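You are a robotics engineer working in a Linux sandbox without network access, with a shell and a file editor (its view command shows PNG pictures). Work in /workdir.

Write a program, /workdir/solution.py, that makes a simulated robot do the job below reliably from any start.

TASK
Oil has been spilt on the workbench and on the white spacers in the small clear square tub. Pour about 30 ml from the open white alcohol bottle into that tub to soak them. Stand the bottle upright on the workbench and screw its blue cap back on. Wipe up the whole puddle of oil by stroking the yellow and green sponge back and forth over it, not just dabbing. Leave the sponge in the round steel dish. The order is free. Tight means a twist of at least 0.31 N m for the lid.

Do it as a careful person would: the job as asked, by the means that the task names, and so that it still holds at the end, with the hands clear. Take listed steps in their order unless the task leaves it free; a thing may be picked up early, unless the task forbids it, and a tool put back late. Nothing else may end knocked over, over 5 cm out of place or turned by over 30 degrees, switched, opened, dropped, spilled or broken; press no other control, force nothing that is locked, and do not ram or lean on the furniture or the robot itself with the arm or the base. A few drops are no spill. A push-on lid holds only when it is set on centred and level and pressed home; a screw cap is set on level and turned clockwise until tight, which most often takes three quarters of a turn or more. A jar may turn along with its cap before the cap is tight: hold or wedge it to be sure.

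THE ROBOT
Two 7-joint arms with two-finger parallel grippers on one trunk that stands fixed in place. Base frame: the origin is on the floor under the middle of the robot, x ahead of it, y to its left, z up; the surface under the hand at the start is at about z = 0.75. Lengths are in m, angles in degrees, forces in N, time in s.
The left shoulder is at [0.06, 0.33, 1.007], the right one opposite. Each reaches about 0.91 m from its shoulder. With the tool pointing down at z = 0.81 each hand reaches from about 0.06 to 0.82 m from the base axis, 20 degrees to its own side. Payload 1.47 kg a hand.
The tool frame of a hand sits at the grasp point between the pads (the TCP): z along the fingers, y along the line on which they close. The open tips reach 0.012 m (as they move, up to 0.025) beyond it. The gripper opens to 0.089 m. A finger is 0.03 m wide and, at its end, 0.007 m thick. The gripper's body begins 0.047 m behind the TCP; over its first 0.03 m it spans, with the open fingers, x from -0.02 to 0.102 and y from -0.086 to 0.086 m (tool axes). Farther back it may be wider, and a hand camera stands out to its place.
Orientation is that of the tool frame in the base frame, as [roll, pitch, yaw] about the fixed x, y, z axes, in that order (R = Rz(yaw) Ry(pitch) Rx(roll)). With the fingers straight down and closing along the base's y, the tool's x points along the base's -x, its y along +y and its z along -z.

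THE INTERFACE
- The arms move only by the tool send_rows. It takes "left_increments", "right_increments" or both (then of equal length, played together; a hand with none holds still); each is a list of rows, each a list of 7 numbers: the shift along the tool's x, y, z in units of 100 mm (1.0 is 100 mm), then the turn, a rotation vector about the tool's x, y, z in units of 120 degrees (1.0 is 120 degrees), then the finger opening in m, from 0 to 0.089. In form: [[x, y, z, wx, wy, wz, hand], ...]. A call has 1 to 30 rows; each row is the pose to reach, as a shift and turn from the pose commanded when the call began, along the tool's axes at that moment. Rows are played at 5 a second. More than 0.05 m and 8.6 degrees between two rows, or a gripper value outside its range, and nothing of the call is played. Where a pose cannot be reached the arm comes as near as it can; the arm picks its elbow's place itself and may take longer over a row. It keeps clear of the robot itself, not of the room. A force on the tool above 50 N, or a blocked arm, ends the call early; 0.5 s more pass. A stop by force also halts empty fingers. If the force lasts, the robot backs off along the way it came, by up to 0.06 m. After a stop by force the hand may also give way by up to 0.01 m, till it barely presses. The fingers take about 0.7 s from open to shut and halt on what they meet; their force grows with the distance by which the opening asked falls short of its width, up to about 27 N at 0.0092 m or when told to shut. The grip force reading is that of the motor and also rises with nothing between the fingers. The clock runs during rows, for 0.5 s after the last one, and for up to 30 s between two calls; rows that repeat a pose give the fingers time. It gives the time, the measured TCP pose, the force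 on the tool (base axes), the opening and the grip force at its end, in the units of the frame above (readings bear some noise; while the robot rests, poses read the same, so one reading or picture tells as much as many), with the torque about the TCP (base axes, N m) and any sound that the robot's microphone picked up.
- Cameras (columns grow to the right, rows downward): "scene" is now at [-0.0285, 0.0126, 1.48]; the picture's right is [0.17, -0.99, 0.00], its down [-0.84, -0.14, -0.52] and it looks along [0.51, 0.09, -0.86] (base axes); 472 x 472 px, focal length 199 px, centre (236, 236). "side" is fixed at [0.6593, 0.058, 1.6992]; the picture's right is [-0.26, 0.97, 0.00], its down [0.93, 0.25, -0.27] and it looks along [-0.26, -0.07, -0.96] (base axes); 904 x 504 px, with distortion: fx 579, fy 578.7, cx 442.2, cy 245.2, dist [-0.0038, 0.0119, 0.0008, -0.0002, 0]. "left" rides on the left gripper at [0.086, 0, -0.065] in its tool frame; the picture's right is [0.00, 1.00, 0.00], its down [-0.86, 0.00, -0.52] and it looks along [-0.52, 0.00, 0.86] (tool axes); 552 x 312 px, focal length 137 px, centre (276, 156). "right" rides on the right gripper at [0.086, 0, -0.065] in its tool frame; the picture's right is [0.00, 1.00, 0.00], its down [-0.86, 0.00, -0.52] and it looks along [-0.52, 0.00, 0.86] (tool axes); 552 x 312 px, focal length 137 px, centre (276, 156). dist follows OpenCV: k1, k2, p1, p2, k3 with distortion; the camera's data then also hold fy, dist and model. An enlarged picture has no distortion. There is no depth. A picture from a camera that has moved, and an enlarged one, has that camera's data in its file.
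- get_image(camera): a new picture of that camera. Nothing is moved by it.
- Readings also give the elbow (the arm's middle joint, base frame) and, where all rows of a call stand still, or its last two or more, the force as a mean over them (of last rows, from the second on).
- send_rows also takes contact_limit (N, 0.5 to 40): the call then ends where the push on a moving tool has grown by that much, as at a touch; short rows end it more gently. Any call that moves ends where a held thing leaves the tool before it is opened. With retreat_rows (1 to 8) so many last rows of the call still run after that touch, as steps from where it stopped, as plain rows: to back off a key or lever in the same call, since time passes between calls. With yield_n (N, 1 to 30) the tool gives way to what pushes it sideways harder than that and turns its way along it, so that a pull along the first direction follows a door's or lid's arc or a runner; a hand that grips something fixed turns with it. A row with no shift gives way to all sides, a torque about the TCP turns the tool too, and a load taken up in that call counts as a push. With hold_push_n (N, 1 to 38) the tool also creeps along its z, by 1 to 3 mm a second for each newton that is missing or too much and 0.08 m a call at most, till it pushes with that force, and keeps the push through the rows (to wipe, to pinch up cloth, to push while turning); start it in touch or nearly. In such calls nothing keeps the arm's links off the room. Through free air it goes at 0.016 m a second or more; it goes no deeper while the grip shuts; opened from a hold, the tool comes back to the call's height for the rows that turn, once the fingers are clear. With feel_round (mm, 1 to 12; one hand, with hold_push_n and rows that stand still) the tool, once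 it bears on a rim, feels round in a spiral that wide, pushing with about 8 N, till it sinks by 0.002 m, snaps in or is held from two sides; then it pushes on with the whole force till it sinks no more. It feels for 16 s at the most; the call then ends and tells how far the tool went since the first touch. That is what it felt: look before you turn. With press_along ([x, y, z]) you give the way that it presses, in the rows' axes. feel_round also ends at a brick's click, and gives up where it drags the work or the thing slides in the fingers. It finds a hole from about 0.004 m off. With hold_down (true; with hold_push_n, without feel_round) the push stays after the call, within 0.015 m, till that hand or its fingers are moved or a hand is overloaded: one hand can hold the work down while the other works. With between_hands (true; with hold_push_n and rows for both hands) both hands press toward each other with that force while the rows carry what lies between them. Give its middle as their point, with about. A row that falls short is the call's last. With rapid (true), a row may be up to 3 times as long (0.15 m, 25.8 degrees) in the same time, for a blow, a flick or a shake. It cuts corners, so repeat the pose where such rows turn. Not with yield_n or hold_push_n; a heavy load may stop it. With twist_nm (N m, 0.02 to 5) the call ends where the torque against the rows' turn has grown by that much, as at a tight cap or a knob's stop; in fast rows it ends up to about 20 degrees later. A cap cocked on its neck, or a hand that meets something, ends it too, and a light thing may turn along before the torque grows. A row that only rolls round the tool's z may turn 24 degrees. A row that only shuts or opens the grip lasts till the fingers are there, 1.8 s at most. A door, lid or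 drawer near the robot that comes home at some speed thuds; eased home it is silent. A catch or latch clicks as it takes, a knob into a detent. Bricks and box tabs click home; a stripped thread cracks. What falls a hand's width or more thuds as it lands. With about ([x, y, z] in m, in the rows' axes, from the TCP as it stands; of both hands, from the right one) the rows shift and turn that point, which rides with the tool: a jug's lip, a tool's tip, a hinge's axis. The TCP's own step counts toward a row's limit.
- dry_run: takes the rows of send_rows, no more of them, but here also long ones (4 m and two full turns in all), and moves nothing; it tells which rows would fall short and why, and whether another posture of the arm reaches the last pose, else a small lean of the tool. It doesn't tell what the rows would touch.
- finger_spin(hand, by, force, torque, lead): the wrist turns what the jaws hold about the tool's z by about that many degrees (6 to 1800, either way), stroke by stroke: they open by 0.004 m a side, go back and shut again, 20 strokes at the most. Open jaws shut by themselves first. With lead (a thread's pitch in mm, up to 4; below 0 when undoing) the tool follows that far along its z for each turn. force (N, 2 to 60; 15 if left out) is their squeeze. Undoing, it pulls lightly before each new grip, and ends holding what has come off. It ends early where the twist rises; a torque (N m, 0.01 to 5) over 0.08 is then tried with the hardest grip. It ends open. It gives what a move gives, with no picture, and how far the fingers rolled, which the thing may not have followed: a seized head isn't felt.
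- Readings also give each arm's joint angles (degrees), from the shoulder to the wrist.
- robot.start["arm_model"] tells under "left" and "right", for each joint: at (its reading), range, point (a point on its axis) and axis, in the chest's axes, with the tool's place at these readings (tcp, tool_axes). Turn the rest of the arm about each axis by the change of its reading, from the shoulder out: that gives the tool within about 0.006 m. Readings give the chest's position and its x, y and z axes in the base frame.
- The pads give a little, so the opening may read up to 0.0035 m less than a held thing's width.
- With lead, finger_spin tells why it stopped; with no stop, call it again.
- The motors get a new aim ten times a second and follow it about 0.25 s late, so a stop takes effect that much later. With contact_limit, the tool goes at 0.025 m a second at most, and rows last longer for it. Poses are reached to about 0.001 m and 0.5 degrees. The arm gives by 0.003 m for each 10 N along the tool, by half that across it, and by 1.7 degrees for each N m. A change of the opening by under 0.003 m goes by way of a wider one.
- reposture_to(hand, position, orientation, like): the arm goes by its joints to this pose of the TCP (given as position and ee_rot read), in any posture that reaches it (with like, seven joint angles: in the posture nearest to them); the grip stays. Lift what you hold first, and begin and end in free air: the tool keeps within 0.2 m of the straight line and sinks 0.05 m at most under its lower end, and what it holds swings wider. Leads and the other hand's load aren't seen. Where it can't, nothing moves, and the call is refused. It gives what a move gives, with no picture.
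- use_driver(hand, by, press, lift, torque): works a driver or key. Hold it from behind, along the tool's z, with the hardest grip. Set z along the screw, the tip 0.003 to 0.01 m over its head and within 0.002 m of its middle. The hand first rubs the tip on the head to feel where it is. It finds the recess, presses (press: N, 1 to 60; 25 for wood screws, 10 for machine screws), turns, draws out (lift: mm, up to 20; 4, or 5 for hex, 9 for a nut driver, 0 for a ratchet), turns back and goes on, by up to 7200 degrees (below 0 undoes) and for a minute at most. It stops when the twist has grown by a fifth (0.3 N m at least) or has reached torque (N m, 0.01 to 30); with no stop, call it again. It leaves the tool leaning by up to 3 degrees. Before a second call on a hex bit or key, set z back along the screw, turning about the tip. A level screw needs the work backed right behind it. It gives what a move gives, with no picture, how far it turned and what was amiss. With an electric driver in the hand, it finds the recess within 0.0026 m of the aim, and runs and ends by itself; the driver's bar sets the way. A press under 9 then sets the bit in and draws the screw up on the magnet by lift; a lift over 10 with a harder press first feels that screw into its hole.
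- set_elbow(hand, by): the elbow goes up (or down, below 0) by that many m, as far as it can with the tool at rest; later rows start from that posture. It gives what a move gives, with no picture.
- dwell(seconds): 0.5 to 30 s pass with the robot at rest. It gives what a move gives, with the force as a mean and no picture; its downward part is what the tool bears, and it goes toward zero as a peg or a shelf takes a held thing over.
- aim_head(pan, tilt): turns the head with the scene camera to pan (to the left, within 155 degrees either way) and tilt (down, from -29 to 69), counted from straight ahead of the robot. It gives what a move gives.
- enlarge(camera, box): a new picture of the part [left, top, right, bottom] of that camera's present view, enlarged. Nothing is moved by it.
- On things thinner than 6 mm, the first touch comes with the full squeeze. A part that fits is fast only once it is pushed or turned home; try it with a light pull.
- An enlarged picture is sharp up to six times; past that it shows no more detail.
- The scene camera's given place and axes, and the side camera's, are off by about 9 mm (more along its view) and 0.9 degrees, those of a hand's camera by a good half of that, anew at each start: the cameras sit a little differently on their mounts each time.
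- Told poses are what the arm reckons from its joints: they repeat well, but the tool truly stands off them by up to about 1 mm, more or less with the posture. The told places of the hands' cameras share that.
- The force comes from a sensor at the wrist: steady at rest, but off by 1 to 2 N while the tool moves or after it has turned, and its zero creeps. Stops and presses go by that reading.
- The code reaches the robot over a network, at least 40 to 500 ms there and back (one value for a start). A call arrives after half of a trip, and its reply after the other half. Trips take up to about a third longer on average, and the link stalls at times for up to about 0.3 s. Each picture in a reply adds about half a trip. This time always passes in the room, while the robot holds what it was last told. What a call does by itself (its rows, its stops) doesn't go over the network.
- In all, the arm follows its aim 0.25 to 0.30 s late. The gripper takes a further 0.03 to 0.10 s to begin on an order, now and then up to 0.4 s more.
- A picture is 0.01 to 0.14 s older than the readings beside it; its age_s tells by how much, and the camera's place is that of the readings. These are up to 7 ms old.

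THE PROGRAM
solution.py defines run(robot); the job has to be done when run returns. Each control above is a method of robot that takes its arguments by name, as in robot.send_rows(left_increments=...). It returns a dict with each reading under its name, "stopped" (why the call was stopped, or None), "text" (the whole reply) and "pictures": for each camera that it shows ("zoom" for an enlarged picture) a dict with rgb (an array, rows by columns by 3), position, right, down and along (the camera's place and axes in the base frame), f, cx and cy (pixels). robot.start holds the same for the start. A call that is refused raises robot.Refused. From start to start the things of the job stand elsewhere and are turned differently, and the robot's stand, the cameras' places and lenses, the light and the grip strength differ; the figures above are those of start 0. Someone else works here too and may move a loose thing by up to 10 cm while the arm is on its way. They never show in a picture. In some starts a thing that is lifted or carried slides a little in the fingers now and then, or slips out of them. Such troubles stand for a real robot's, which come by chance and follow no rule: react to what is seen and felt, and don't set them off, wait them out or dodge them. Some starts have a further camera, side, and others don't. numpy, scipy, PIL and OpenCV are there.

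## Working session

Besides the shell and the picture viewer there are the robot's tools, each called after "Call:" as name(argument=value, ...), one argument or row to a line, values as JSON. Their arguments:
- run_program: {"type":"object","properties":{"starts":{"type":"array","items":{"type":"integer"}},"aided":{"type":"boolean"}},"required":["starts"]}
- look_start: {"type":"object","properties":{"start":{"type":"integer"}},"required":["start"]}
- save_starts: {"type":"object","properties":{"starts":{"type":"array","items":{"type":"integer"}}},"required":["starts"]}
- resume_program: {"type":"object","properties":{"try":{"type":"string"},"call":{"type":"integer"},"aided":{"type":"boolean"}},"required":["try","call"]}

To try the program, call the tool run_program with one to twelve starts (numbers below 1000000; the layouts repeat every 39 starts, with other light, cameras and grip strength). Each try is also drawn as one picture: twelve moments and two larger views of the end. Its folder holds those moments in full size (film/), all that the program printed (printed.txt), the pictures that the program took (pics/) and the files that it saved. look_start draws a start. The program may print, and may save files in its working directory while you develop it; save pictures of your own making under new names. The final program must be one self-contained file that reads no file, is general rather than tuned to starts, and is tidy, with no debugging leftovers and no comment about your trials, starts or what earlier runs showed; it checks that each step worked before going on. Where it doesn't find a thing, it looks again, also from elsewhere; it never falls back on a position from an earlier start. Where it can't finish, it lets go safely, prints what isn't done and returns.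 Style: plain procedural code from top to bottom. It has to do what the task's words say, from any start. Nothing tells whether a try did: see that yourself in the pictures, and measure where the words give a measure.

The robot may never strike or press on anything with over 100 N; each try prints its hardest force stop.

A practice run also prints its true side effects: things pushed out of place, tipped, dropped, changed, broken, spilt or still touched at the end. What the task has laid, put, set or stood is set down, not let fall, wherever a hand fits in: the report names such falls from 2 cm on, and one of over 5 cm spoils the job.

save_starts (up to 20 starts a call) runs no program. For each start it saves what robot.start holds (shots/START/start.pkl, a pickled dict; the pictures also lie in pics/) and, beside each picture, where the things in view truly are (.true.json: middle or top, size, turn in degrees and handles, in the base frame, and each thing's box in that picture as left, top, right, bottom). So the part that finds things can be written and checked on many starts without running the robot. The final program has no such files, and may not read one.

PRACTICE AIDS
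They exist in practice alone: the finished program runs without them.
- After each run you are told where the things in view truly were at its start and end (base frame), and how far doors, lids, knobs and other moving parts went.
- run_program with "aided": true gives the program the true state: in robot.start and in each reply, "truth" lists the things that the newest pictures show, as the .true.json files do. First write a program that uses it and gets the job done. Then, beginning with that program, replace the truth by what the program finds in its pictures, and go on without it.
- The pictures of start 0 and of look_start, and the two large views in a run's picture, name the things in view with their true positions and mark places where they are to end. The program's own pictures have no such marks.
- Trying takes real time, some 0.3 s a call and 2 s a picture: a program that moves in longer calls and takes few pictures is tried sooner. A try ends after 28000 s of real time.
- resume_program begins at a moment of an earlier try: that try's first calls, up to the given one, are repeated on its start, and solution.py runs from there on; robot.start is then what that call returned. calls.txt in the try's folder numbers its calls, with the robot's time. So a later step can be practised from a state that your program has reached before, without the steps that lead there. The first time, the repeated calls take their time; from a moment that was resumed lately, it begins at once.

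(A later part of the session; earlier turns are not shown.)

```bash
cd /workdir && for f in e1.py e3.py e4.py e5.py e6.py dump.py mont.py kin.py; do echo "=== $f"; cat $f; done
```

```text
=== e1.py
def run(robot):
    note(robot.start)
    b=np.array(tr('alcohol bottle')['centre']); tub=np.array(tr('small tub')['centre']); bench=np.array(tr('workbench')['top'])
    note(robot.aim_head(pan=10,tilt=50))
    sc=pic(robot,'scene')
    move(robot,'right',[0.35,-0.3,1.05])
    P=35; H=0.08
    az=np.degrees(np.arctan2(b[1]-0.33,b[0]-0.06)); yaw=az+20
    R=tool(yaw,P,True); g=np.r_[b[:2],0.75+H]
    q,e=ik('left',[-az,0,0,120,0,-30,0],g+[0,0,0.15],R); print(q,e)
    repost(robot,'left',g+[0,0,0.15],R,q)
    Rr=tool(90,60,True); pr=np.array([b[0],b[1]-0.15,0.85])
    q,e=ik('right',[30,0,0,120,0,60,0],pr+[0,0,0.1],Rr); print(q,e)
    repost(robot,'right',pr+[0,0,0.1],Rr,q)
    move(robot,'right',pr,tool(80,30,True))
    move(robot,'left',g,R)
    note(robot.dwell(seconds=6)); print('W0',S['left_mean force'])
    for i in range(3):
        move(robot,'left',grip=0.0,hold=2)
        move(robot,'left',g+[0,0,0.06],R,v=0.1); print(tr('alcohol bottle'))
        if S['left_width']>0.05: break
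        print('SLIP'); pic(robot,'right')
        move(robot,'left',grip=0.089,hold=2); print(tr('alcohol bottle'))
        g[:2]=tr('alcohol bottle')['centre'][:2]
        move(robot,'left',g,R)
    note(robot.dwell(seconds=6)); print('W1',S['left_mean force'])
    sp=bench+[0.0,0.285,0.018+H]
    def weigh():
        move(robot,'left',sp+[0,0,0.045],R,v=0.15)
        move(robot,'left',sp+[0,0,0.008],R,v=0.1)
        move(robot,'left',sp-[0,0,0.004],R,v=0.01,contact_limit=3)
        move(robot,'left',grip=0.08,hold=4)
        zoom(robot,'right',bench+[-0.09,0.285,0.02],6)
        move(robot,'left',grip=0.0,hold=2)
        move(robot,'left',sp+[0,0,0.05],R,v=0.1)
    weigh()
    d=np.array([np.cos(np.radians(yaw)),np.sin(np.radians(yaw)),0])
    lip=R.T@(d*0.011+[0,0,0.148-H])
    def at(t):
        Rt=tool(yaw,P+t,True)
        z=0.75+0.042+0.012+max(0.148*np.cos(np.radians(t)),0.04*np.cos(np.radians(t)))+0.016*np.sin(np.radians(t))
        return np.r_[tub[:2]-d[:2]*0.008,z]-Rt@lip,Rt
    move(robot,'left',*at(0),v=0.15)
    follow(robot,'left',[at(t) for t in range(5,51,5)])
    for t in (60,64,68,72,75,78,81,84):
        move(robot,'left',*at(t),w=5,hold=8)
        pic(robot,'left'); print(t,tr('alcohol bottle'))
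        zoom(robot,'right',tub+[0,0,0.03],5)
    follow(robot,'left',[at(t) for t in range(80,-1,-5)])
    weigh()
    zoom(robot,'right',tub+[0,0,0.0],6)
=== e3.py
def run(robot):
    note(robot.start)
    b=np.array(tr('alcohol bottle')['centre']); lid=np.array(tr('lid')['centre'])
    note(robot.aim_head(pan=10,tilt=50))
    side=robot.start['pictures']['side']
    move(robot,'right',[0.35,-0.3,1.05])
    R=tool(-60,90,True); p=np.r_[lid[:2],0.98]
    q,e=ik('left',[30,0,0,120,0,60,0],p,R); print(q,e)
    repost(robot,'left',p,R,q)
    pic(robot,'left')
    az=np.degrees(np.arctan2(b[1]+0.33,b[0]-0.06))
    Rr=tool(az-15,30,False); g=np.r_[b[:2],0.83]; d=Rr[:,2]*[1,1,0]; d/=np.linalg.norm(d)
    po=np.array([0.46,-0.12,0.93]); Ro=tool(80,30,False)
    q,e=ik('right',[20,20,0,120,-60,-50,-140],po,Ro); print(q,e)
    repost(robot,'right',po,Ro,q)
    move(robot,'left',np.r_[lid[:2]+[0.06,0],0.785],grip=0.03)
    move(robot,'left',np.r_[lid[:2]+[0.06,0],0.765],v=0.008,contact_limit=3)
    zoom(robot,'right',np.r_[lid[:2]+[0.06,0],0.84],1.6)
    move(robot,'left',np.r_[lid[:2]+[0.06,0],0.83],grip=0.055)
    move(robot,'left',np.r_[lid[:2],0.83],tool(0,90,True))
    pic(robot,'left')
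    zoom(robot,'right',np.r_[lid[:2],0.89],1.6)
    move(robot,'left',np.r_[lid[:2],0.778],R,v=0.1)
    pic(robot,'left')
    move(robot,'left',grip=0.0)
    zoom(robot,'left',lid,3)
    move(robot,'left',np.r_[lid[:2],0.97]); print(tr('lid'))
    move(robot,'left',np.r_[b[:2]+[0.02,0.05],0.98],tool(az-15,90,True))
    move(robot,'right',g-0.09*d+[0,0,0.04],Rr)
    pic(robot,'right')
    move(robot,'right',g-0.04*d+[0,0,0.01],Rr)
    move(robot,'right',g,Rr,contact_limit=4)
    move(robot,'right',grip=0.0)
    pic(robot,'right'); print(tr('alcohol bottle'))
    b=np.array(tr('alcohol bottle')['centre'])
    move(robot,'left',np.r_[b[:2],0.94])
    pic(robot,'left'); print(tr('lid'))
    zoom(robot,'left',np.r_[b[:2],0.9],3)
    move(robot,'left',np.r_[b[:2],0.90],v=0.01,contact_limit=3); print(tr('lid'))
    zoom(robot,'left',np.r_[b[:2],0.9],3)
    sc=pic(robot,'scene')
    zoom(robot,'scene',np.r_[b[:2],0.9],6,sc)
    for i in range(2):
        r=note(robot.finger_spin(hand='left',by=720,force=20,torque=0.45,lead=3)); C['left']=None
        show('left','spin'); show('right'); print(tr('lid'),tr('alcohol bottle'),r.keys())
        zoom(robot,'left',np.r_[b[:2],0.9],3)
    move(robot,'left',grip=0.06)
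    move(robot,'left',np.r_[b[:2],1.0])
    move(robot,'right',grip=0.089)
    move(robot,'right',g-0.10*d+[0,0,0.06],Rr)
    zoom(robot,'right',np.r_[b[:2],0.88],3); print(tr('lid'),tr('alcohol bottle'))
=== e4.py
def run(robot):
    note(robot.start)
    G['left']=0.0
    b=np.array([0.471,0.227,0.824])
    az=np.degrees(np.arctan2(b[1]+0.33,b[0]-0.06))
    Rr=tool(az-15,30,False); d=Rr[:,2]*[1,1,0]; d/=np.linalg.norm(d); g=np.r_[b[:2],0.819]-0.005*d
    move(robot,'right',g-0.04*d+[0,0,0.005],Rr)
    move(robot,'right',g,Rr,contact_limit=4)
    move(robot,'right',grip=0.0)
    pic(robot,'right'); print(tr('alcohol bottle'))
    b=np.array(tr('alcohol bottle')['centre'])
    yaw=130
    move(robot,'left',np.r_[b[:2]+[0.002,0.001],0.94],tool(yaw,90,True))
    pic(robot,'left'); print(tr('lid'),S['text'])
    move(robot,'left',np.r_[b[:2]+[0.002,0.001],0.929],v=0.02); print(tr('lid'))
    move(robot,'left',hold=9,hold_push_n=8,feel_round=4); print(tr('lid'))
    zoom(robot,'left',np.r_[b[:2],0.9],3)
    for i in range(5):
        p,R=pose('left')
        r=follow(robot,'left',[(p,R@rod([0,0,1],np.radians(a))) for a in range(6,61,6)],hold_push_n=5,twist_nm=0.4); print(tr('lid'),tr('alcohol bottle'))
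        if r['stopped']: break
    zoom(robot,'left',np.r_[b[:2],0.9],3)
    for i in range(2):
        r=note(robot.finger_spin(hand='left',by=720,force=20,torque=0.45,lead=3)); C['left']=None
        show('left','spin'); print(tr('lid'),tr('alcohol bottle'))
        zoom(robot,'left',np.r_[b[:2],0.9],3)
    move(robot,'left',grip=0.0)
    for i in range(5):
        p,R=aim('left')
        r=follow(robot,'left',[(p,R@rod([0,0,1],np.radians(a))) for a in (1,2,2,2)]); print(tr('lid'),tr('alcohol bottle'),S['right_ft_torque'])
    move(robot,'left',grip=0.06)
    move(robot,'left',np.r_[b[:2],1.0])
    move(robot,'right',grip=0.089)
    move(robot,'right',g-0.10*d+[0,0,0.06],Rr)
    zoom(robot,'right',np.r_[b[:2],0.88],3); print(tr('lid'),tr('alcohol bottle'))
=== e5.py
def run(robot):
    note(robot.start)
    sp=tr('sponge'); c=np.array(sp['centre']); k=np.array(sp['corners'])[:,:2]; dish=np.array(tr('steel parts dish')['centre']); bench=np.array(tr('workbench')['top'])
    e=max(k[1]-k[0],k[2]-k[1],key=np.linalg.norm); yaw=(np.degrees(np.arctan2(e[1],e[0]))+90)%180-90
    pud=bench+[-0.28,0.105,0]
    note(robot.aim_head(pan=0,tilt=52))
    sc=pic(robot,'scene')
    R=tool(yaw,90,True); p=np.r_[c[:2],0.95]
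    q,e=ik('right',[20,0,0,120,0,60,0],p,R); print(q,e)
    repost(robot,'right',p,R,q)
    zoom(robot,'scene',pud,6,sc)
    pic(robot,'right')
    move(robot,'right',np.r_[c[:2],0.81])
    pic(robot,'right')
    move(robot,'right',np.r_[c[:2],0.786],contact_limit=4)
    for w in (0.06,0.052,0.045):
        move(robot,'right',grip=w); print(tr('sponge'))
    pic(robot,'right')
    move(robot,'right',np.r_[c[:2],0.84]); print(tr('sponge'))
    R=tool(0,90,True)
    move(robot,'right',np.r_[pud[:2]+[0,-0.06],0.84],R); print(tr('sponge'))
    move(robot,'right',np.r_[pud[:2]+[0,-0.06],0.795],R)
    for z in (0.788,0.785,0.783,0.781):
        move(robot,'right',np.r_[pud[:2]+[0,-0.06],z],R,hold=3); print(S['right_mean force'],tr('sponge'))
    for n in range(3):
        p,R=pose('right')
        follow(robot,'right',[(p+[0,0.06*(1-np.cos(a)),0],R) for a in np.linspace(0,2*np.pi,21)[1:]],hold_push_n=5); print(tr('sponge'))
        pic(robot,'right')
        R=tool(0,90,True)
        move(robot,'right',np.r_[pud[:2]+[0,-0.06],0.84],R)
        move(robot,'right',np.r_[pud[:2]+[0,-0.2],0.86],R)
        zoom(robot,'scene',pud,6,sc)
        if n<2:
            move(robot,'right',np.r_[pud[:2]+[0,-0.06],0.82],R)
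            move(robot,'right',np.r_[pud[:2]+[0,-0.06],0.784],R,v=0.05)
    move(robot,'right',np.r_[dish[:2],0.86],R); print(tr('sponge'))
    pic(robot,'right')
    for z in (0.82,0.81,0.805,0.80,0.795,0.791):
        move(robot,'right',np.r_[dish[:2],z],R,v=0.05,hold=2); print(S['right_mean force'],tr('sponge'),tr('steel parts dish'))
    move(robot,'right',grip=0.072); print(tr('sponge'),tr('steel parts dish'))
    move(robot,'right',np.r_[dish[:2],0.9],R,v=0.08); print(tr('sponge'),tr('steel parts dish'))
    zoom(robot,'right',dish,2)
    move(robot,'right',np.r_[dish[:2]+[-0.15,-0.1],1.0],R)
    zoom(robot,'scene',dish,6,sc)
=== e6.py
def run(robot):
    note(robot.start)
    dish=np.array([0.587,-0.288,0.765]); R=tool(0,90,True)
    sc=pic(robot,'scene')
    for sx in (-1,1,-1):
        xy=dish[:2]+[0.024*sx,0]
        move(robot,'right',np.r_[xy,0.85],R,grip=0.028)
        for z in (0.815,0.805,0.795,0.787):
            move(robot,'right',np.r_[xy,z],R,v=0.05); print(tr('sponge'))
        move(robot,'right',np.r_[xy,0.86],R,v=0.1); print(tr('sponge'),tr('steel parts dish'))
        zoom(robot,'right',dish,1.6)
    move(robot,'right',np.r_[dish[:2]+[-0.15,-0.1],1.0],R)
    zoom(robot,'scene',dish,6,sc)
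=== dump.py
import json,glob,pickle,sys,os,numpy as np
def truth(s):
    T={}
    for f in glob.glob(f'/workdir/shots/{s%39}/pics/*.true.json'):
        for t in json.load(open(f))['things']:
            T[t['name']]=t
    return T
if __name__=='__main__':
  A={}
  for s in sorted(int(x) for x in os.listdir('shots')):
    T=truth(s)
    st=pickle.load(open(f'shots/{s}/start.pkl','rb'))
    b=np.array(T['workbench']['top'][:2])
    print(s,'side' in st['pictures'],b,T['workbench']['top'][2],*[(n[:6],T[n]['centre'][:2]) if n in T else None for n in ('alcohol bottle','small tub','lid','sponge','steel parts dish')])
    for n,t in T.items():
        if 'centre' in t: A.setdefault(n,[]).append(np.r_[np.array(t['centre'][:2])-b,t['centre'][2],t.get('size',[0,0,0])])
  for n,a in A.items(): print(n,np.round(np.min(a,0),3),np.round(np.max(a,0),3))
=== mont.py
import sys
from PIL import Image, ImageDraw
def mont(files,out,cols=3,scale=1.0):
    ims=[Image.open(f).convert('RGB') if isinstance(f,str) else Image.fromarray(f) for f in files]
    ims=[i.resize((int(i.width*scale),int(i.height*scale)),Image.LANCZOS) for i in ims]
    w=max(i.width for i in ims);h=max(i.height for i in ims)
    W=Image.new('RGB',(w*min(cols,len(ims)),h*((len(ims)+cols-1)//cols)))
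    for k,i in enumerate(ims):
        W.paste(i,(k%cols*w,k//cols*h))
        if isinstance(files[k],str): ImageDraw.Draw(W).text((k%cols*w+2,k//cols*h+2),files[k].split('/')[-1],fill=(255,255,0))
    W.save(out)
if __name__=='__main__':
    mont(sys.argv[3:],'/workdir/v/m.png',int(sys.argv[1]),float(sys.argv[2]))
=== kin.py
import numpy as np, pickle
from scipy.spatial.transform import Rotation as Rot
def rod(a,t):
    K=np.array([[0,-a[2],a[1]],[a[2],0,-a[0]],[-a[1],a[0],0]])
    return np.eye(3)+np.sin(t)*K+(1-np.cos(t))*K@K
def fk(m,q,chest=np.array([0,0,1.007])):
    R=np.eye(3);t=chest.copy();P=[];A=[]
    for p,a,d in zip(np.array(m['point']),np.array(m['axis']),np.radians(np.array(q)-m['at'])):
        a=a/np.linalg.norm(a)
        P.append(R@p+t);A.append(R@a)
        S=rod(a,d); t=t+R@(p-S@p); R=R@S
    return R@np.array(m['tcp'])+t, R@np.array(m['tool_axes']).T, np.array(P), np.array(A)
def ik(m,q,p,R,it=60):
    q=np.array(q,float); lo,hi=np.array(m['range']).T
    for i in range(it):
        x,S,P,A=fk(m,q)
        e=np.r_[p-x,0.3*Rot.from_matrix(R@S.T).as_rotvec()]
        if np.linalg.norm(e)<3e-4: break
        J=np.r_[np.cross(A,x-P).T,0.3*A.T]
        d=np.degrees(J.T@np.linalg.solve(J@J.T+1e-4*np.eye(6),e))
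        q=np.clip(q+d*min(1,15/np.abs(d).max()),lo,hi)
    return q,np.linalg.norm(e)
def tool(yaw,pitch,top):
    y,p=np.radians([yaw,pitch])
    z=np.array([np.cos(y)*np.cos(p),np.sin(y)*np.cos(p),-np.sin(p)])
    yy=np.array([-np.sin(y),np.cos(y),0])*(-1 if top else 1)
    return np.c_[np.cross(yy,z),yy,z]
if __name__=='__main__':
    from dump import truth
    np.set_printoptions(precision=3,suppress=True,linewidth=200)
    st=pickle.load(open('shots/0/start.pkl','rb')); m=st['arm_model']['left']
    for s in (5,9):
        s2=pickle.load(open(f'shots/{s}/start.pkl','rb')); print(fk(m,s2['left_joint angles'])[:2],s2['left_position'],s2['left_joint angles'])
    for s in range(39):
        s2=pickle.load(open(f'shots/{s}/start.pkl','rb'));print(s,s2['left_joint angles'],s2['left_elbow'],s2['right_joint angles'],s2['left_ee_rot'],s2['right_ee_rot']) if s%4==0 else 0
    for s in (0,1,2,3,4,6,11,25,32,33):
        T=truth(s); b=np.array(T['alcohol bottle']['centre']); b[2]=0.835
        az=np.degrees(np.arctan2(b[1]-0.33,b[0]-0.06))
        for dy in (0,30,60):
            q0=[-az,0,0,60,0,-30,0]
            q,e=ik(m,q0,b,tool(az+dy,25,True))
            print(s,b[:2],round(az+dy),np.round(q),round(e,4),fk(m,q)[2][[3,4]].ravel())
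```

```bash
cd /workdir && python3 dump.py; ls shots/0/pics; cat shots/0/pics/000_scene.true.json | head -c 3000
```

```text
0 True [ 0.82 -0.1 ] 0.75 ('alcoho', [0.694, 0.033]) ('small ', [0.604, 0.246]) ('lid', [0.51, 0.09]) ('sponge', [0.507, -0.227]) ('steel ', [0.671, -0.093])
1 True [ 0.77 -0.2 ] 0.75 ('alcoho', [0.599, 0.257]) ('small ', [0.51, 0.184]) ('lid', [0.46, -0.01]) ('sponge', [0.493, -0.405]) ('steel ', [0.507, -0.266])
2 True [ 0.82 -0.05] 0.75 ('alcoho', [0.63, 0.404]) ('small ', [0.591, 0.52]) ('lid', [0.51, 0.14]) ('sponge', [0.504, -0.255]) ('steel ', [0.663, -0.077])
3 True [ 0.77 -0.1 ] 0.75 ('alcoho', [0.53, 0.15]) ('small ', [0.53, 0.27]) ('lid', [0.46, 0.09]) ('sponge', [0.51, -0.15]) ('steel ', [0.64, -0.12])
4 True [ 0.72 -0.15] 0.75 ('alcoho', [0.393, 0.303]) ('small ', [0.435, 0.432]) ('lid', [0.41, 0.04]) ('sponge', [0.431, -0.4]) ('steel ', [0.576, -0.152])
5 True [ 0.77 -0.1 ] 0.75 ('alcoho', [0.471, 0.227]) ('small ', [0.426, 0.398]) ('lid', [0.46, 0.09]) ('sponge', [0.448, -0.169]) ('steel ', [0.587, -0.288])
6 True [ 0.82 -0.2 ] 0.75 ('alcoho', [0.689, -0.048]) ('small ', [0.616, 0.136]) ('lid', [0.51, -0.01]) ('sponge', [0.553, -0.432]) ('steel ', [0.525, -0.245])
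7 True [ 0.82 -0.05] 0.75 ('alcoho', [0.58, 0.2]) ('small ', [0.58, 0.32]) ('lid', [0.51, 0.14]) ('sponge', [0.56, -0.1]) ('steel ', [0.69, -0.07])
8 True [ 0.82 -0.15] 0.75 ('alcoho', [0.599, 0.165]) ('small ', [0.626, 0.328]) ('lid', [0.51, 0.04]) ('sponge', [0.58, -0.303]) ('steel ', [0.671, -0.162])
9 True [ 0.82 -0.05] 0.75 ('alcoho', [0.673, 0.073]) ('small ', [0.521, 0.322]) ('lid', [0.51, 0.14]) ('sponge', [0.483, -0.196]) ('steel ', [0.628, -0.138])
10 True [ 0.82 -0.05] 0.75 ('alcoho', [0.58, 0.2]) ('small ', [0.58, 0.32]) ('lid', [0.51, 0.14]) ('sponge', [0.56, -0.1]) ('steel ', [0.69, -0.07])
11 True [ 0.72 -0.15] 0.75 ('alcoho', [0.399, 0.103]) ('small ', [0.377, 0.351]) ('lid', [0.41, 0.04]) ('sponge', [0.441, -0.317]) ('steel ', [0.582, -0.069])
12 True [ 0.82 -0.2 ] 0.75 ('alcoho', [0.494, 0.073]) ('small ', [0.612, 0.339]) ('lid', [0.51, -0.01]) ('sponge', [0.5, -0.417]) ('steel ', [0.637, -0.373])
13 True [ 0.67 -0.15] 0.75 ('alcoho', [0.495, 0.09]) ('small ', [0.455, 0.249]) ('lid', [0.36, 0.04]) ('sponge', [0.402, -0.375]) ('steel ', [0.434, -0.251])
14 True [ 0.82 -0.1 ] 0.75 ('alcoho', [0.571, 0.183]) ('small ', [0.537, 0.509]) ('lid', [0.51, 0.09]) ('sponge', [0.547, -0.306]) ('steel ', [0.685, -0.168])
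15 True [ 0.72 -0.2 ] 0.75 ('alcoho', [0.526, 0.019]) ('small ', [0.398, 0.176]) ('lid', [0.41, -0.01]) ('sponge', [0.467, -0.211]) ('steel ', [0.564, -0.376])
16 True [ 0.82 -0.1 ] 0.75 ('alcoho', [0.58, 0.248]) ('small ', [0.611, 0.394]) ('lid', [0.51, 0.09]) ('sponge', [0.542, -0.271]) ('steel ', [0.665, -0.107])
17 True [ 0.72 -0.2 ] 0.75 ('alcoho', [0.48, 0.05]) ('small ', [0.48, 0.17]) ('lid', [0.41, -0.01]) ('sponge', [0.46, -0.25]) ('steel ', [0.59, -0.22])
18 True [ 0.82 -0.2 ] 0.75 ('alcoho', [0.493, 0.112]) ('small ', [0.479, 0.225]) ('lid', [0.51, -0.01]) ('sponge', [0.56, -0.419]) ('steel ', [0.601, -0.235])
19 True [ 0.82 -0.15] 0.75 ('alcoho', [0.617, 0.131]) ('small ', [0.567, 0.351]) ('lid', [0.51, 0.04]) ('sponge', [0.476, -0.242]) ('steel ', [0.67, -0.399])
20 True [ 0.77 -0.1 ] 0.75 ('alcoho', [0.535, 0.367]) ('small ', [0.556, 0.468]) ('lid', [0.46, 0.09]) ('sponge', [0.479, -0.33]) ('steel ', [0.501, -0.191])
21 True [ 0.72 -0.15] 0.75 ('alcoho', [0.48, 0.1]) ('small ', [0.48, 0.22]) ('lid', [0.41, 0.04]) ('sponge', [0.46, -0.2]) ('steel ', [0.59, -0.17])
22 True [ 0.77 -0.15] 0.75 ('alcoho', [0.53, 0.1]) ('small ', [0.53, 0.22]) ('lid', [0.46, 0.04]) ('sponge', [0.51, -0.2]) ('steel ', [0.64, -0.17])
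23 True [ 0.72 -0.15] 0.75 ('alcoho', [0.459, 0.155]) ('small ', [0.447, 0.376]) ('lid', [0.41, 0.04]) ('sponge', [0.382, -0.365]) ('steel ', [0.524, -0.224])
24 True [ 0.82 -0.2 ] 0.75 ('alcoho', [0.487, 0.266]) ('small ', [0.536, 0.396]) ('lid', [0.51, -0.01]) ('sponge', [0.499, -0.222]) ('steel ', [0.674, -0.124])
25 True [ 0.72 -0.05] 0.75 ('alcoho', [0.413, 0.341]) ('small ', [0.515, 0.372]) ('lid', [0.41, 0.14]) ('sponge', [0.38, -0.15]) ('steel ', [0.523, -0.237])
26 True [ 0.87 -0.15] 0.75 ('alcoho', [0.536, 0.165]) ('small ', [0.666, 0.325]) ('lid', [0.56, 0.04]) ('sponge', [0.611, -0.27]) ('steel ', [0.738, -0.143])
27 True [ 0.72 -0.15] 0.75 ('alcoho', [0.447, 0.121]) ('small ', [0.535, 0.247]) ('lid', [0.41, 0.04]) ('sponge', [0.455, -0.405]) ('steel ', [0.559, -0.139])
28 True [ 0.77 -0.05] 0.75 ('alcoho', [0.626, 0.066]) ('small ', [0.608, 0.385]) ('lid', [0.46, 0.14]) ('sponge', [0.479, -0.164]) ('steel ', [0.64, -0.07])
29 True [ 0.72 -0.2 ] 0.75 ('alcoho', [0.537, 0.129]) ('small ', [0.517, 0.308]) ('lid', [0.41, -0.01]) ('sponge', [0.443, -0.24]) ('steel ', [0.5, -0.379])
30 True [ 0.72 -0.1 ] 0.75 ('alcoho', [0.48, 0.15]) ('small ', [0.48, 0.27]) ('lid', [0.41, 0.09]) ('sponge', [0.46, -0.15]) ('steel ', [0.59, -0.12])
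31 True [ 0.72 -0.2 ] 0.75 ('alcoho', [0.48, 0.05]) ('small ', [0.48, 0.17]) ('lid', [0.41, -0.01]) ('sponge', [0.46, -0.25]) ('steel ', [0.59, -0.22])
32 True [ 0.67 -0.2 ] 0.75 ('alcoho', [0.503, -0.081]) ('small ', [0.444, 0.318]) ('lid', [0.36, -0.01]) ('sponge', [0.379, -0.467]) ('steel ', [0.54, -0.271])
33 True [ 0.82 -0.2 ] 0.75 ('alcoho', [0.477, 0.264]) ('small ', [0.625, 0.391]) ('lid', [0.51, -0.01]) ('sponge', [0.497, -0.408]) ('steel ', [0.641, -0.349])
34 True [ 0.77 -0.1 ] 0.75 ('alcoho', [0.489, 0.332]) ('small ', [0.444, 0.431]) ('lid', [0.46, 0.09]) ('sponge', [0.482, -0.293]) ('steel ', [0.616, 0.022])
35 True [ 0.67 -0.1 ] 0.75 ('alcoho', [0.464, 0.188]) ('small ', [0.44, 0.357]) ('lid', [0.36, 0.09]) ('sponge', [0.362, -0.25]) ('steel ', [0.492, -0.267])
36 True [ 0.72 -0.2 ] 0.75 ('alcoho', [0.48, 0.05]) ('small ', [0.48, 0.17]) ('lid', [0.41, -0.01]) ('sponge', [0.46, -0.25]) ('steel ', [0.59, -0.22])
37 True [ 0.87 -0.15] 0.75 ('alcoho', [0.63, 0.1]) ('small ', [0.63, 0.22]) ('lid', [0.56, 0.04]) ('sponge', [0.61, -0.2]) ('steel ', [0.74, -0.17])
38 True [ 0.82 -0.1 ] 0.75 ('alcoho', [0.591, 0.189]) ('small ', [0.629, 0.506]) ('lid', [0.51, 0.09]) ('sponge', [0.541, -0.372]) ('steel ', [0.558, -0.177])
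alcohol bottle [-0.343  0.116  0.824  0.054  0.054  0.148] [-0.126  0.467  0.824  0.054  0.054  0.148]
small tub [-0.344  0.336  0.771  0.062  0.062  0.042] [-0.162  0.609  0.771  0.062  0.062  0.042]
sponge [-0.344 -0.272  0.766  0.     0.     0.   ] [-0.24  -0.011  0.766  0.     0.     0.   ]
steel parts dish [-0.295 -0.249  0.765  0.105  0.102  0.029] [-0.13   0.122  0.765  0.105  0.102  0.029]
lid [-0.31   0.19   0.758  0.03   0.03   0.016] [-0.31   0.19   0.758  0.03   0.03   0.016]
nylon spacer [-0.343  0.342  0.76   0.01   0.01   0.012] [-0.145  0.6    0.76   0.01   0.01   0.012]
wire offcut [-0.085 -0.16   0.751  0.032  0.01   0.002] [-0.056 -0.076  0.751  0.032  0.01   0.002]
checker button [-0.088  0.422  0.768  0.     0.     0.   ] [-0.088  0.422  0.768  0.     0.     0.   ]
bench scale tare button [-0.096  0.23   0.769  0.     0.     0.   ] [-0.096  0.23   0.769  0.     0.     0.   ]
pack checker [-0.054  0.422  0.769  0.068  0.096  0.038] [-0.054  0.422  0.769  0.068  0.096  0.038]
charger switch [-0.028  0.513  0.772  0.     0.     0.   ] [-0.028  0.513  0.772  0.     0.     0.   ]
iron cord [-0.003  0.09   0.757  0.     0.     0.   ] [-0.003  0.09   0.757  0.     0.     0.   ]
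pack charger [-0.009  0.55   0.769  0.124  0.086  0.038] [-0.009  0.55   0.769  0.124  0.086  0.038]
bench scale [-0.01   0.285  0.759  0.17   0.22   0.018] [-0.01   0.285  0.759  0.17   0.22   0.018]
green motor driver board [-0.02  -0.155  0.775  0.07   0.046  0.01 ] [-0.02  -0.155  0.775  0.07   0.046  0.01 ]
board holder [-0.02  -0.155  0.763  0.11   0.07   0.027] [-0.02  -0.155  0.763  0.11   0.07   0.027]
sprung jaw of the board holder [-0.02  -0.193  0.769  0.     0.     0.   ] [-0.02  -0.193  0.769  0.     0.     0.   ]
soldering iron [ 0.101 -0.02   0.792  0.016  0.174  0.016] [ 0.101 -0.02   0.792  0.016  0.174  0.016]
iron stand [ 0.09  -0.02   0.779  0.072  0.17   0.058] [ 0.09  -0.02   0.779  0.072  0.17   0.058]
pack charger plug [0.04  0.708 0.87  0.036 0.04  0.043] [0.04  0.708 0.87  0.036 0.04  0.043]
000_left.json
000_left.png
000_left.true.json
000_right.json
000_right.png
000_right.true.json
000_scene.json
000_scene.png
000_scene.true.json
000_side.json
000_side.png
000_side.true.json
{"time_s": 0.0, "things": [{"name": "alcohol bottle", "centre": [0.694, 0.033, 0.824], "size": [0.054, 0.054, 0.148], "yaw": -71.0, "tilt": 0, "foot_top_z": [0.75, 0.898], "box": [249, 163, 262, 193]}, {"name": "small tub", "centre": [0.604, 0.246, 0.771], "size": [0.062, 0.062, 0.042], "yaw": 75.0, "tilt": 0, "foot_top_z": [0.75, 0.792], "box": [199, 185, 216, 203]}, {"name": "workbench", "top": [0.82, -0.1, 0.75], "size": [1.36, 0.72], "yaw": -90.0}, {"name": "sponge", "centre": [0.507, -0.227, 0.766], "corners": [[0.559, -0.214, 0.767], [0.515, -0.174, 0.753], [0.455, -0.241, 0.753], [0.499, -0.28, 0.753]], "top_z": 0.782, "box": [296, 214, 323, 238]}, {"name": "steel parts dish", "centre": [0.671, -0.093, 0.765], "size": [0.105, 0.102, 0.029], "yaw": -70.0, "tilt": 0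, "foot_top_z": [0.75, 0.779], "box": [270, 184, 292, 202]}, {"name": "lid", "centre": [0.51, 0.09, 0.758], "size": [0.03, 0.03, 0.016], "yaw": -90.0, "tilt": 0, "foot_top_z": [0.75, 0.766], "box": [234, 213, 240, 220]}, {"name": "nylon spacer", "centre": [0.602, 0.246, 0.76], "size": [0.01, 0.01, 0.012], "yaw": 75.0, "tilt": 0, "foot_top_z": [0.754, 0.766]}, {"name": "nylon spacer", "centre": [0.612, 0.231, 0.76], "size": [0.01, 0.01, 0.012], "yaw": 75.0, "tilt": 0, "foot_top_z": [0.754, 0.766]}, {"name": "nylon spacer", "centre": [0.619, 0.254, 0.76], "size": [0.01, 0.01, 0.012], "yaw": 75.0, "tilt": 0, "foot_top_z": [0.754, 0.766]}, {"name": "wire offcut", "centre": [0.735, -0.26, 0.751], "size": [0.032, 0.01, 0.002], "yaw": -69.0, "tilt": 0, "foot_top_z": [0.75, 0.752]}, {"name": "wire offcut", "centre": [0.764, -0.176, 0.751], "size": [0.032, 0.01, 0.002], "yaw": -33.0, "tilt": 0, "foot_top_z": [0.75, 0.752]}]}
```

```bash
cd /workdir && python3 mont.py 2 1.4 shots/0/pics/*scene.png shots/0/pics/*left.png shots/0/pics/*right.png; ls runs/006_start3/pics runs/009_start5/pics runs/003_start3/pics
```

```text
runs/003_start3/pics:
000_left.json
000_left.png
000_right.json
000_right.png
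000_scene.json
000_scene.png
000_side.json
000_side.png
002_scene.json
002_scene.png
003_zoom.json
003_zoom.png
004_zoom.json
004_zoom.png
005_zoom.json
005_zoom.png
006_zoom.json
006_zoom.png
012_zoom.json
012_zoom.png

runs/006_start3/pics:
000_left.json
000_left.png
000_right.json
000_right.png
000_scene.json
000_scene.png
000_side.json
000_side.png
002_scene.json
002_scene.png
021_zoom.json
021_zoom.png
029_left.json
029_left.png
030_zoom.json
030_zoom.png
033_left.json
033_left.png
034_zoom.json
034_zoom.png
036_left.json
036_left.png
037_zoom.json
037_zoom.png
040_left.json
040_left.png
041_zoom.json
041_zoom.png
043_left.json
043_left.png
044_zoom.json
044_zoom.png
047_left.json
047_left.png
048_zoom.json
048_zoom.png
050_left.json
050_left.png
051_zoom.json
051_zoom.png
054_left.json
054_left.png
055_zoom.json
055_zoom.png
062_zoom.json
062_zoom.png
066_zoom.json
066_zoom.png

runs/009_start5/pics:
000_left.json
000_left.png
000_right.json
000_right.png
000_scene.json
000_scene.png
000_side.json
000_side.png
002_scene.json
002_scene.png
004_zoom.json
004_zoom.png
005_right.json
005_right.png
007_right.json
007_right.png
013_right.json
013_right.png
025_right.json
025_right.png
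028_zoom.json
028_zoom.png
033_right.json
033_right.png
037_zoom.json
037_zoom.png
042_right.json
042_right.png
045_zoom.json
045_zoom.png
047_right.json
047_right.png
059_zoom.json
059_zoom.png
061_zoom.json
061_zoom.png
```

View /workdir/start0/pics/000_side.png

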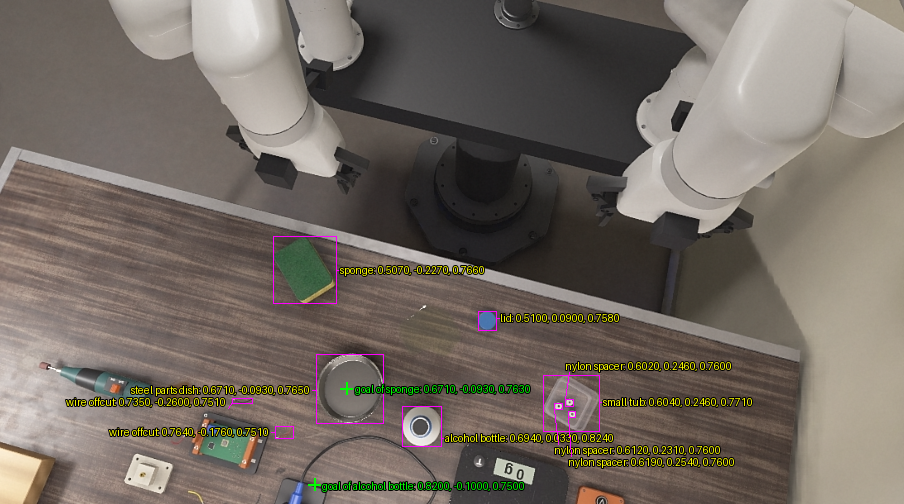

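View /workdir/v/m.png

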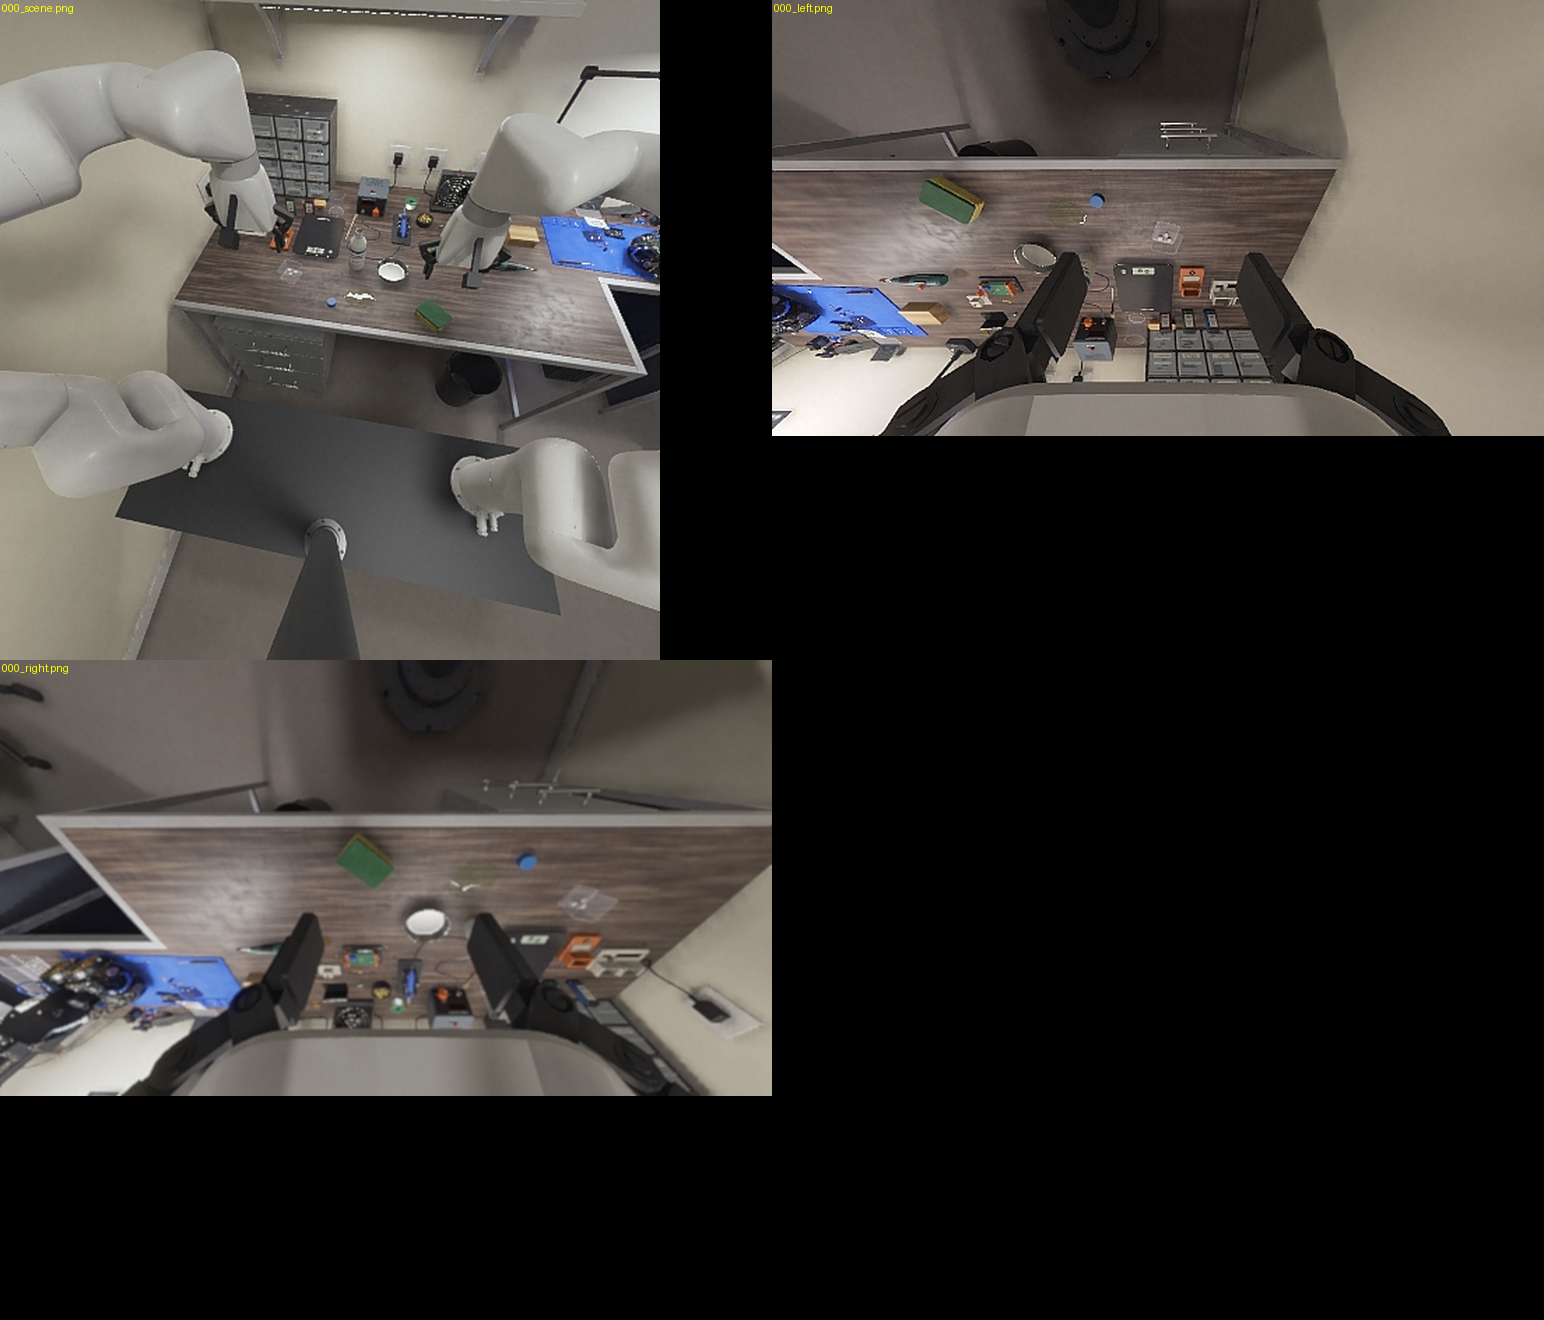

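```bash
cd /workdir && python3 mont.py 3 1.0 runs/006_start3/pics/{048_zoom,051_zoom,055_zoom,050_left,054_left,066_zoom}.png $(ls runs/006_start22/pics/*zoom.png | tail -4 | sed -n '1p;2p;4p')
```

```text
(no output)
```

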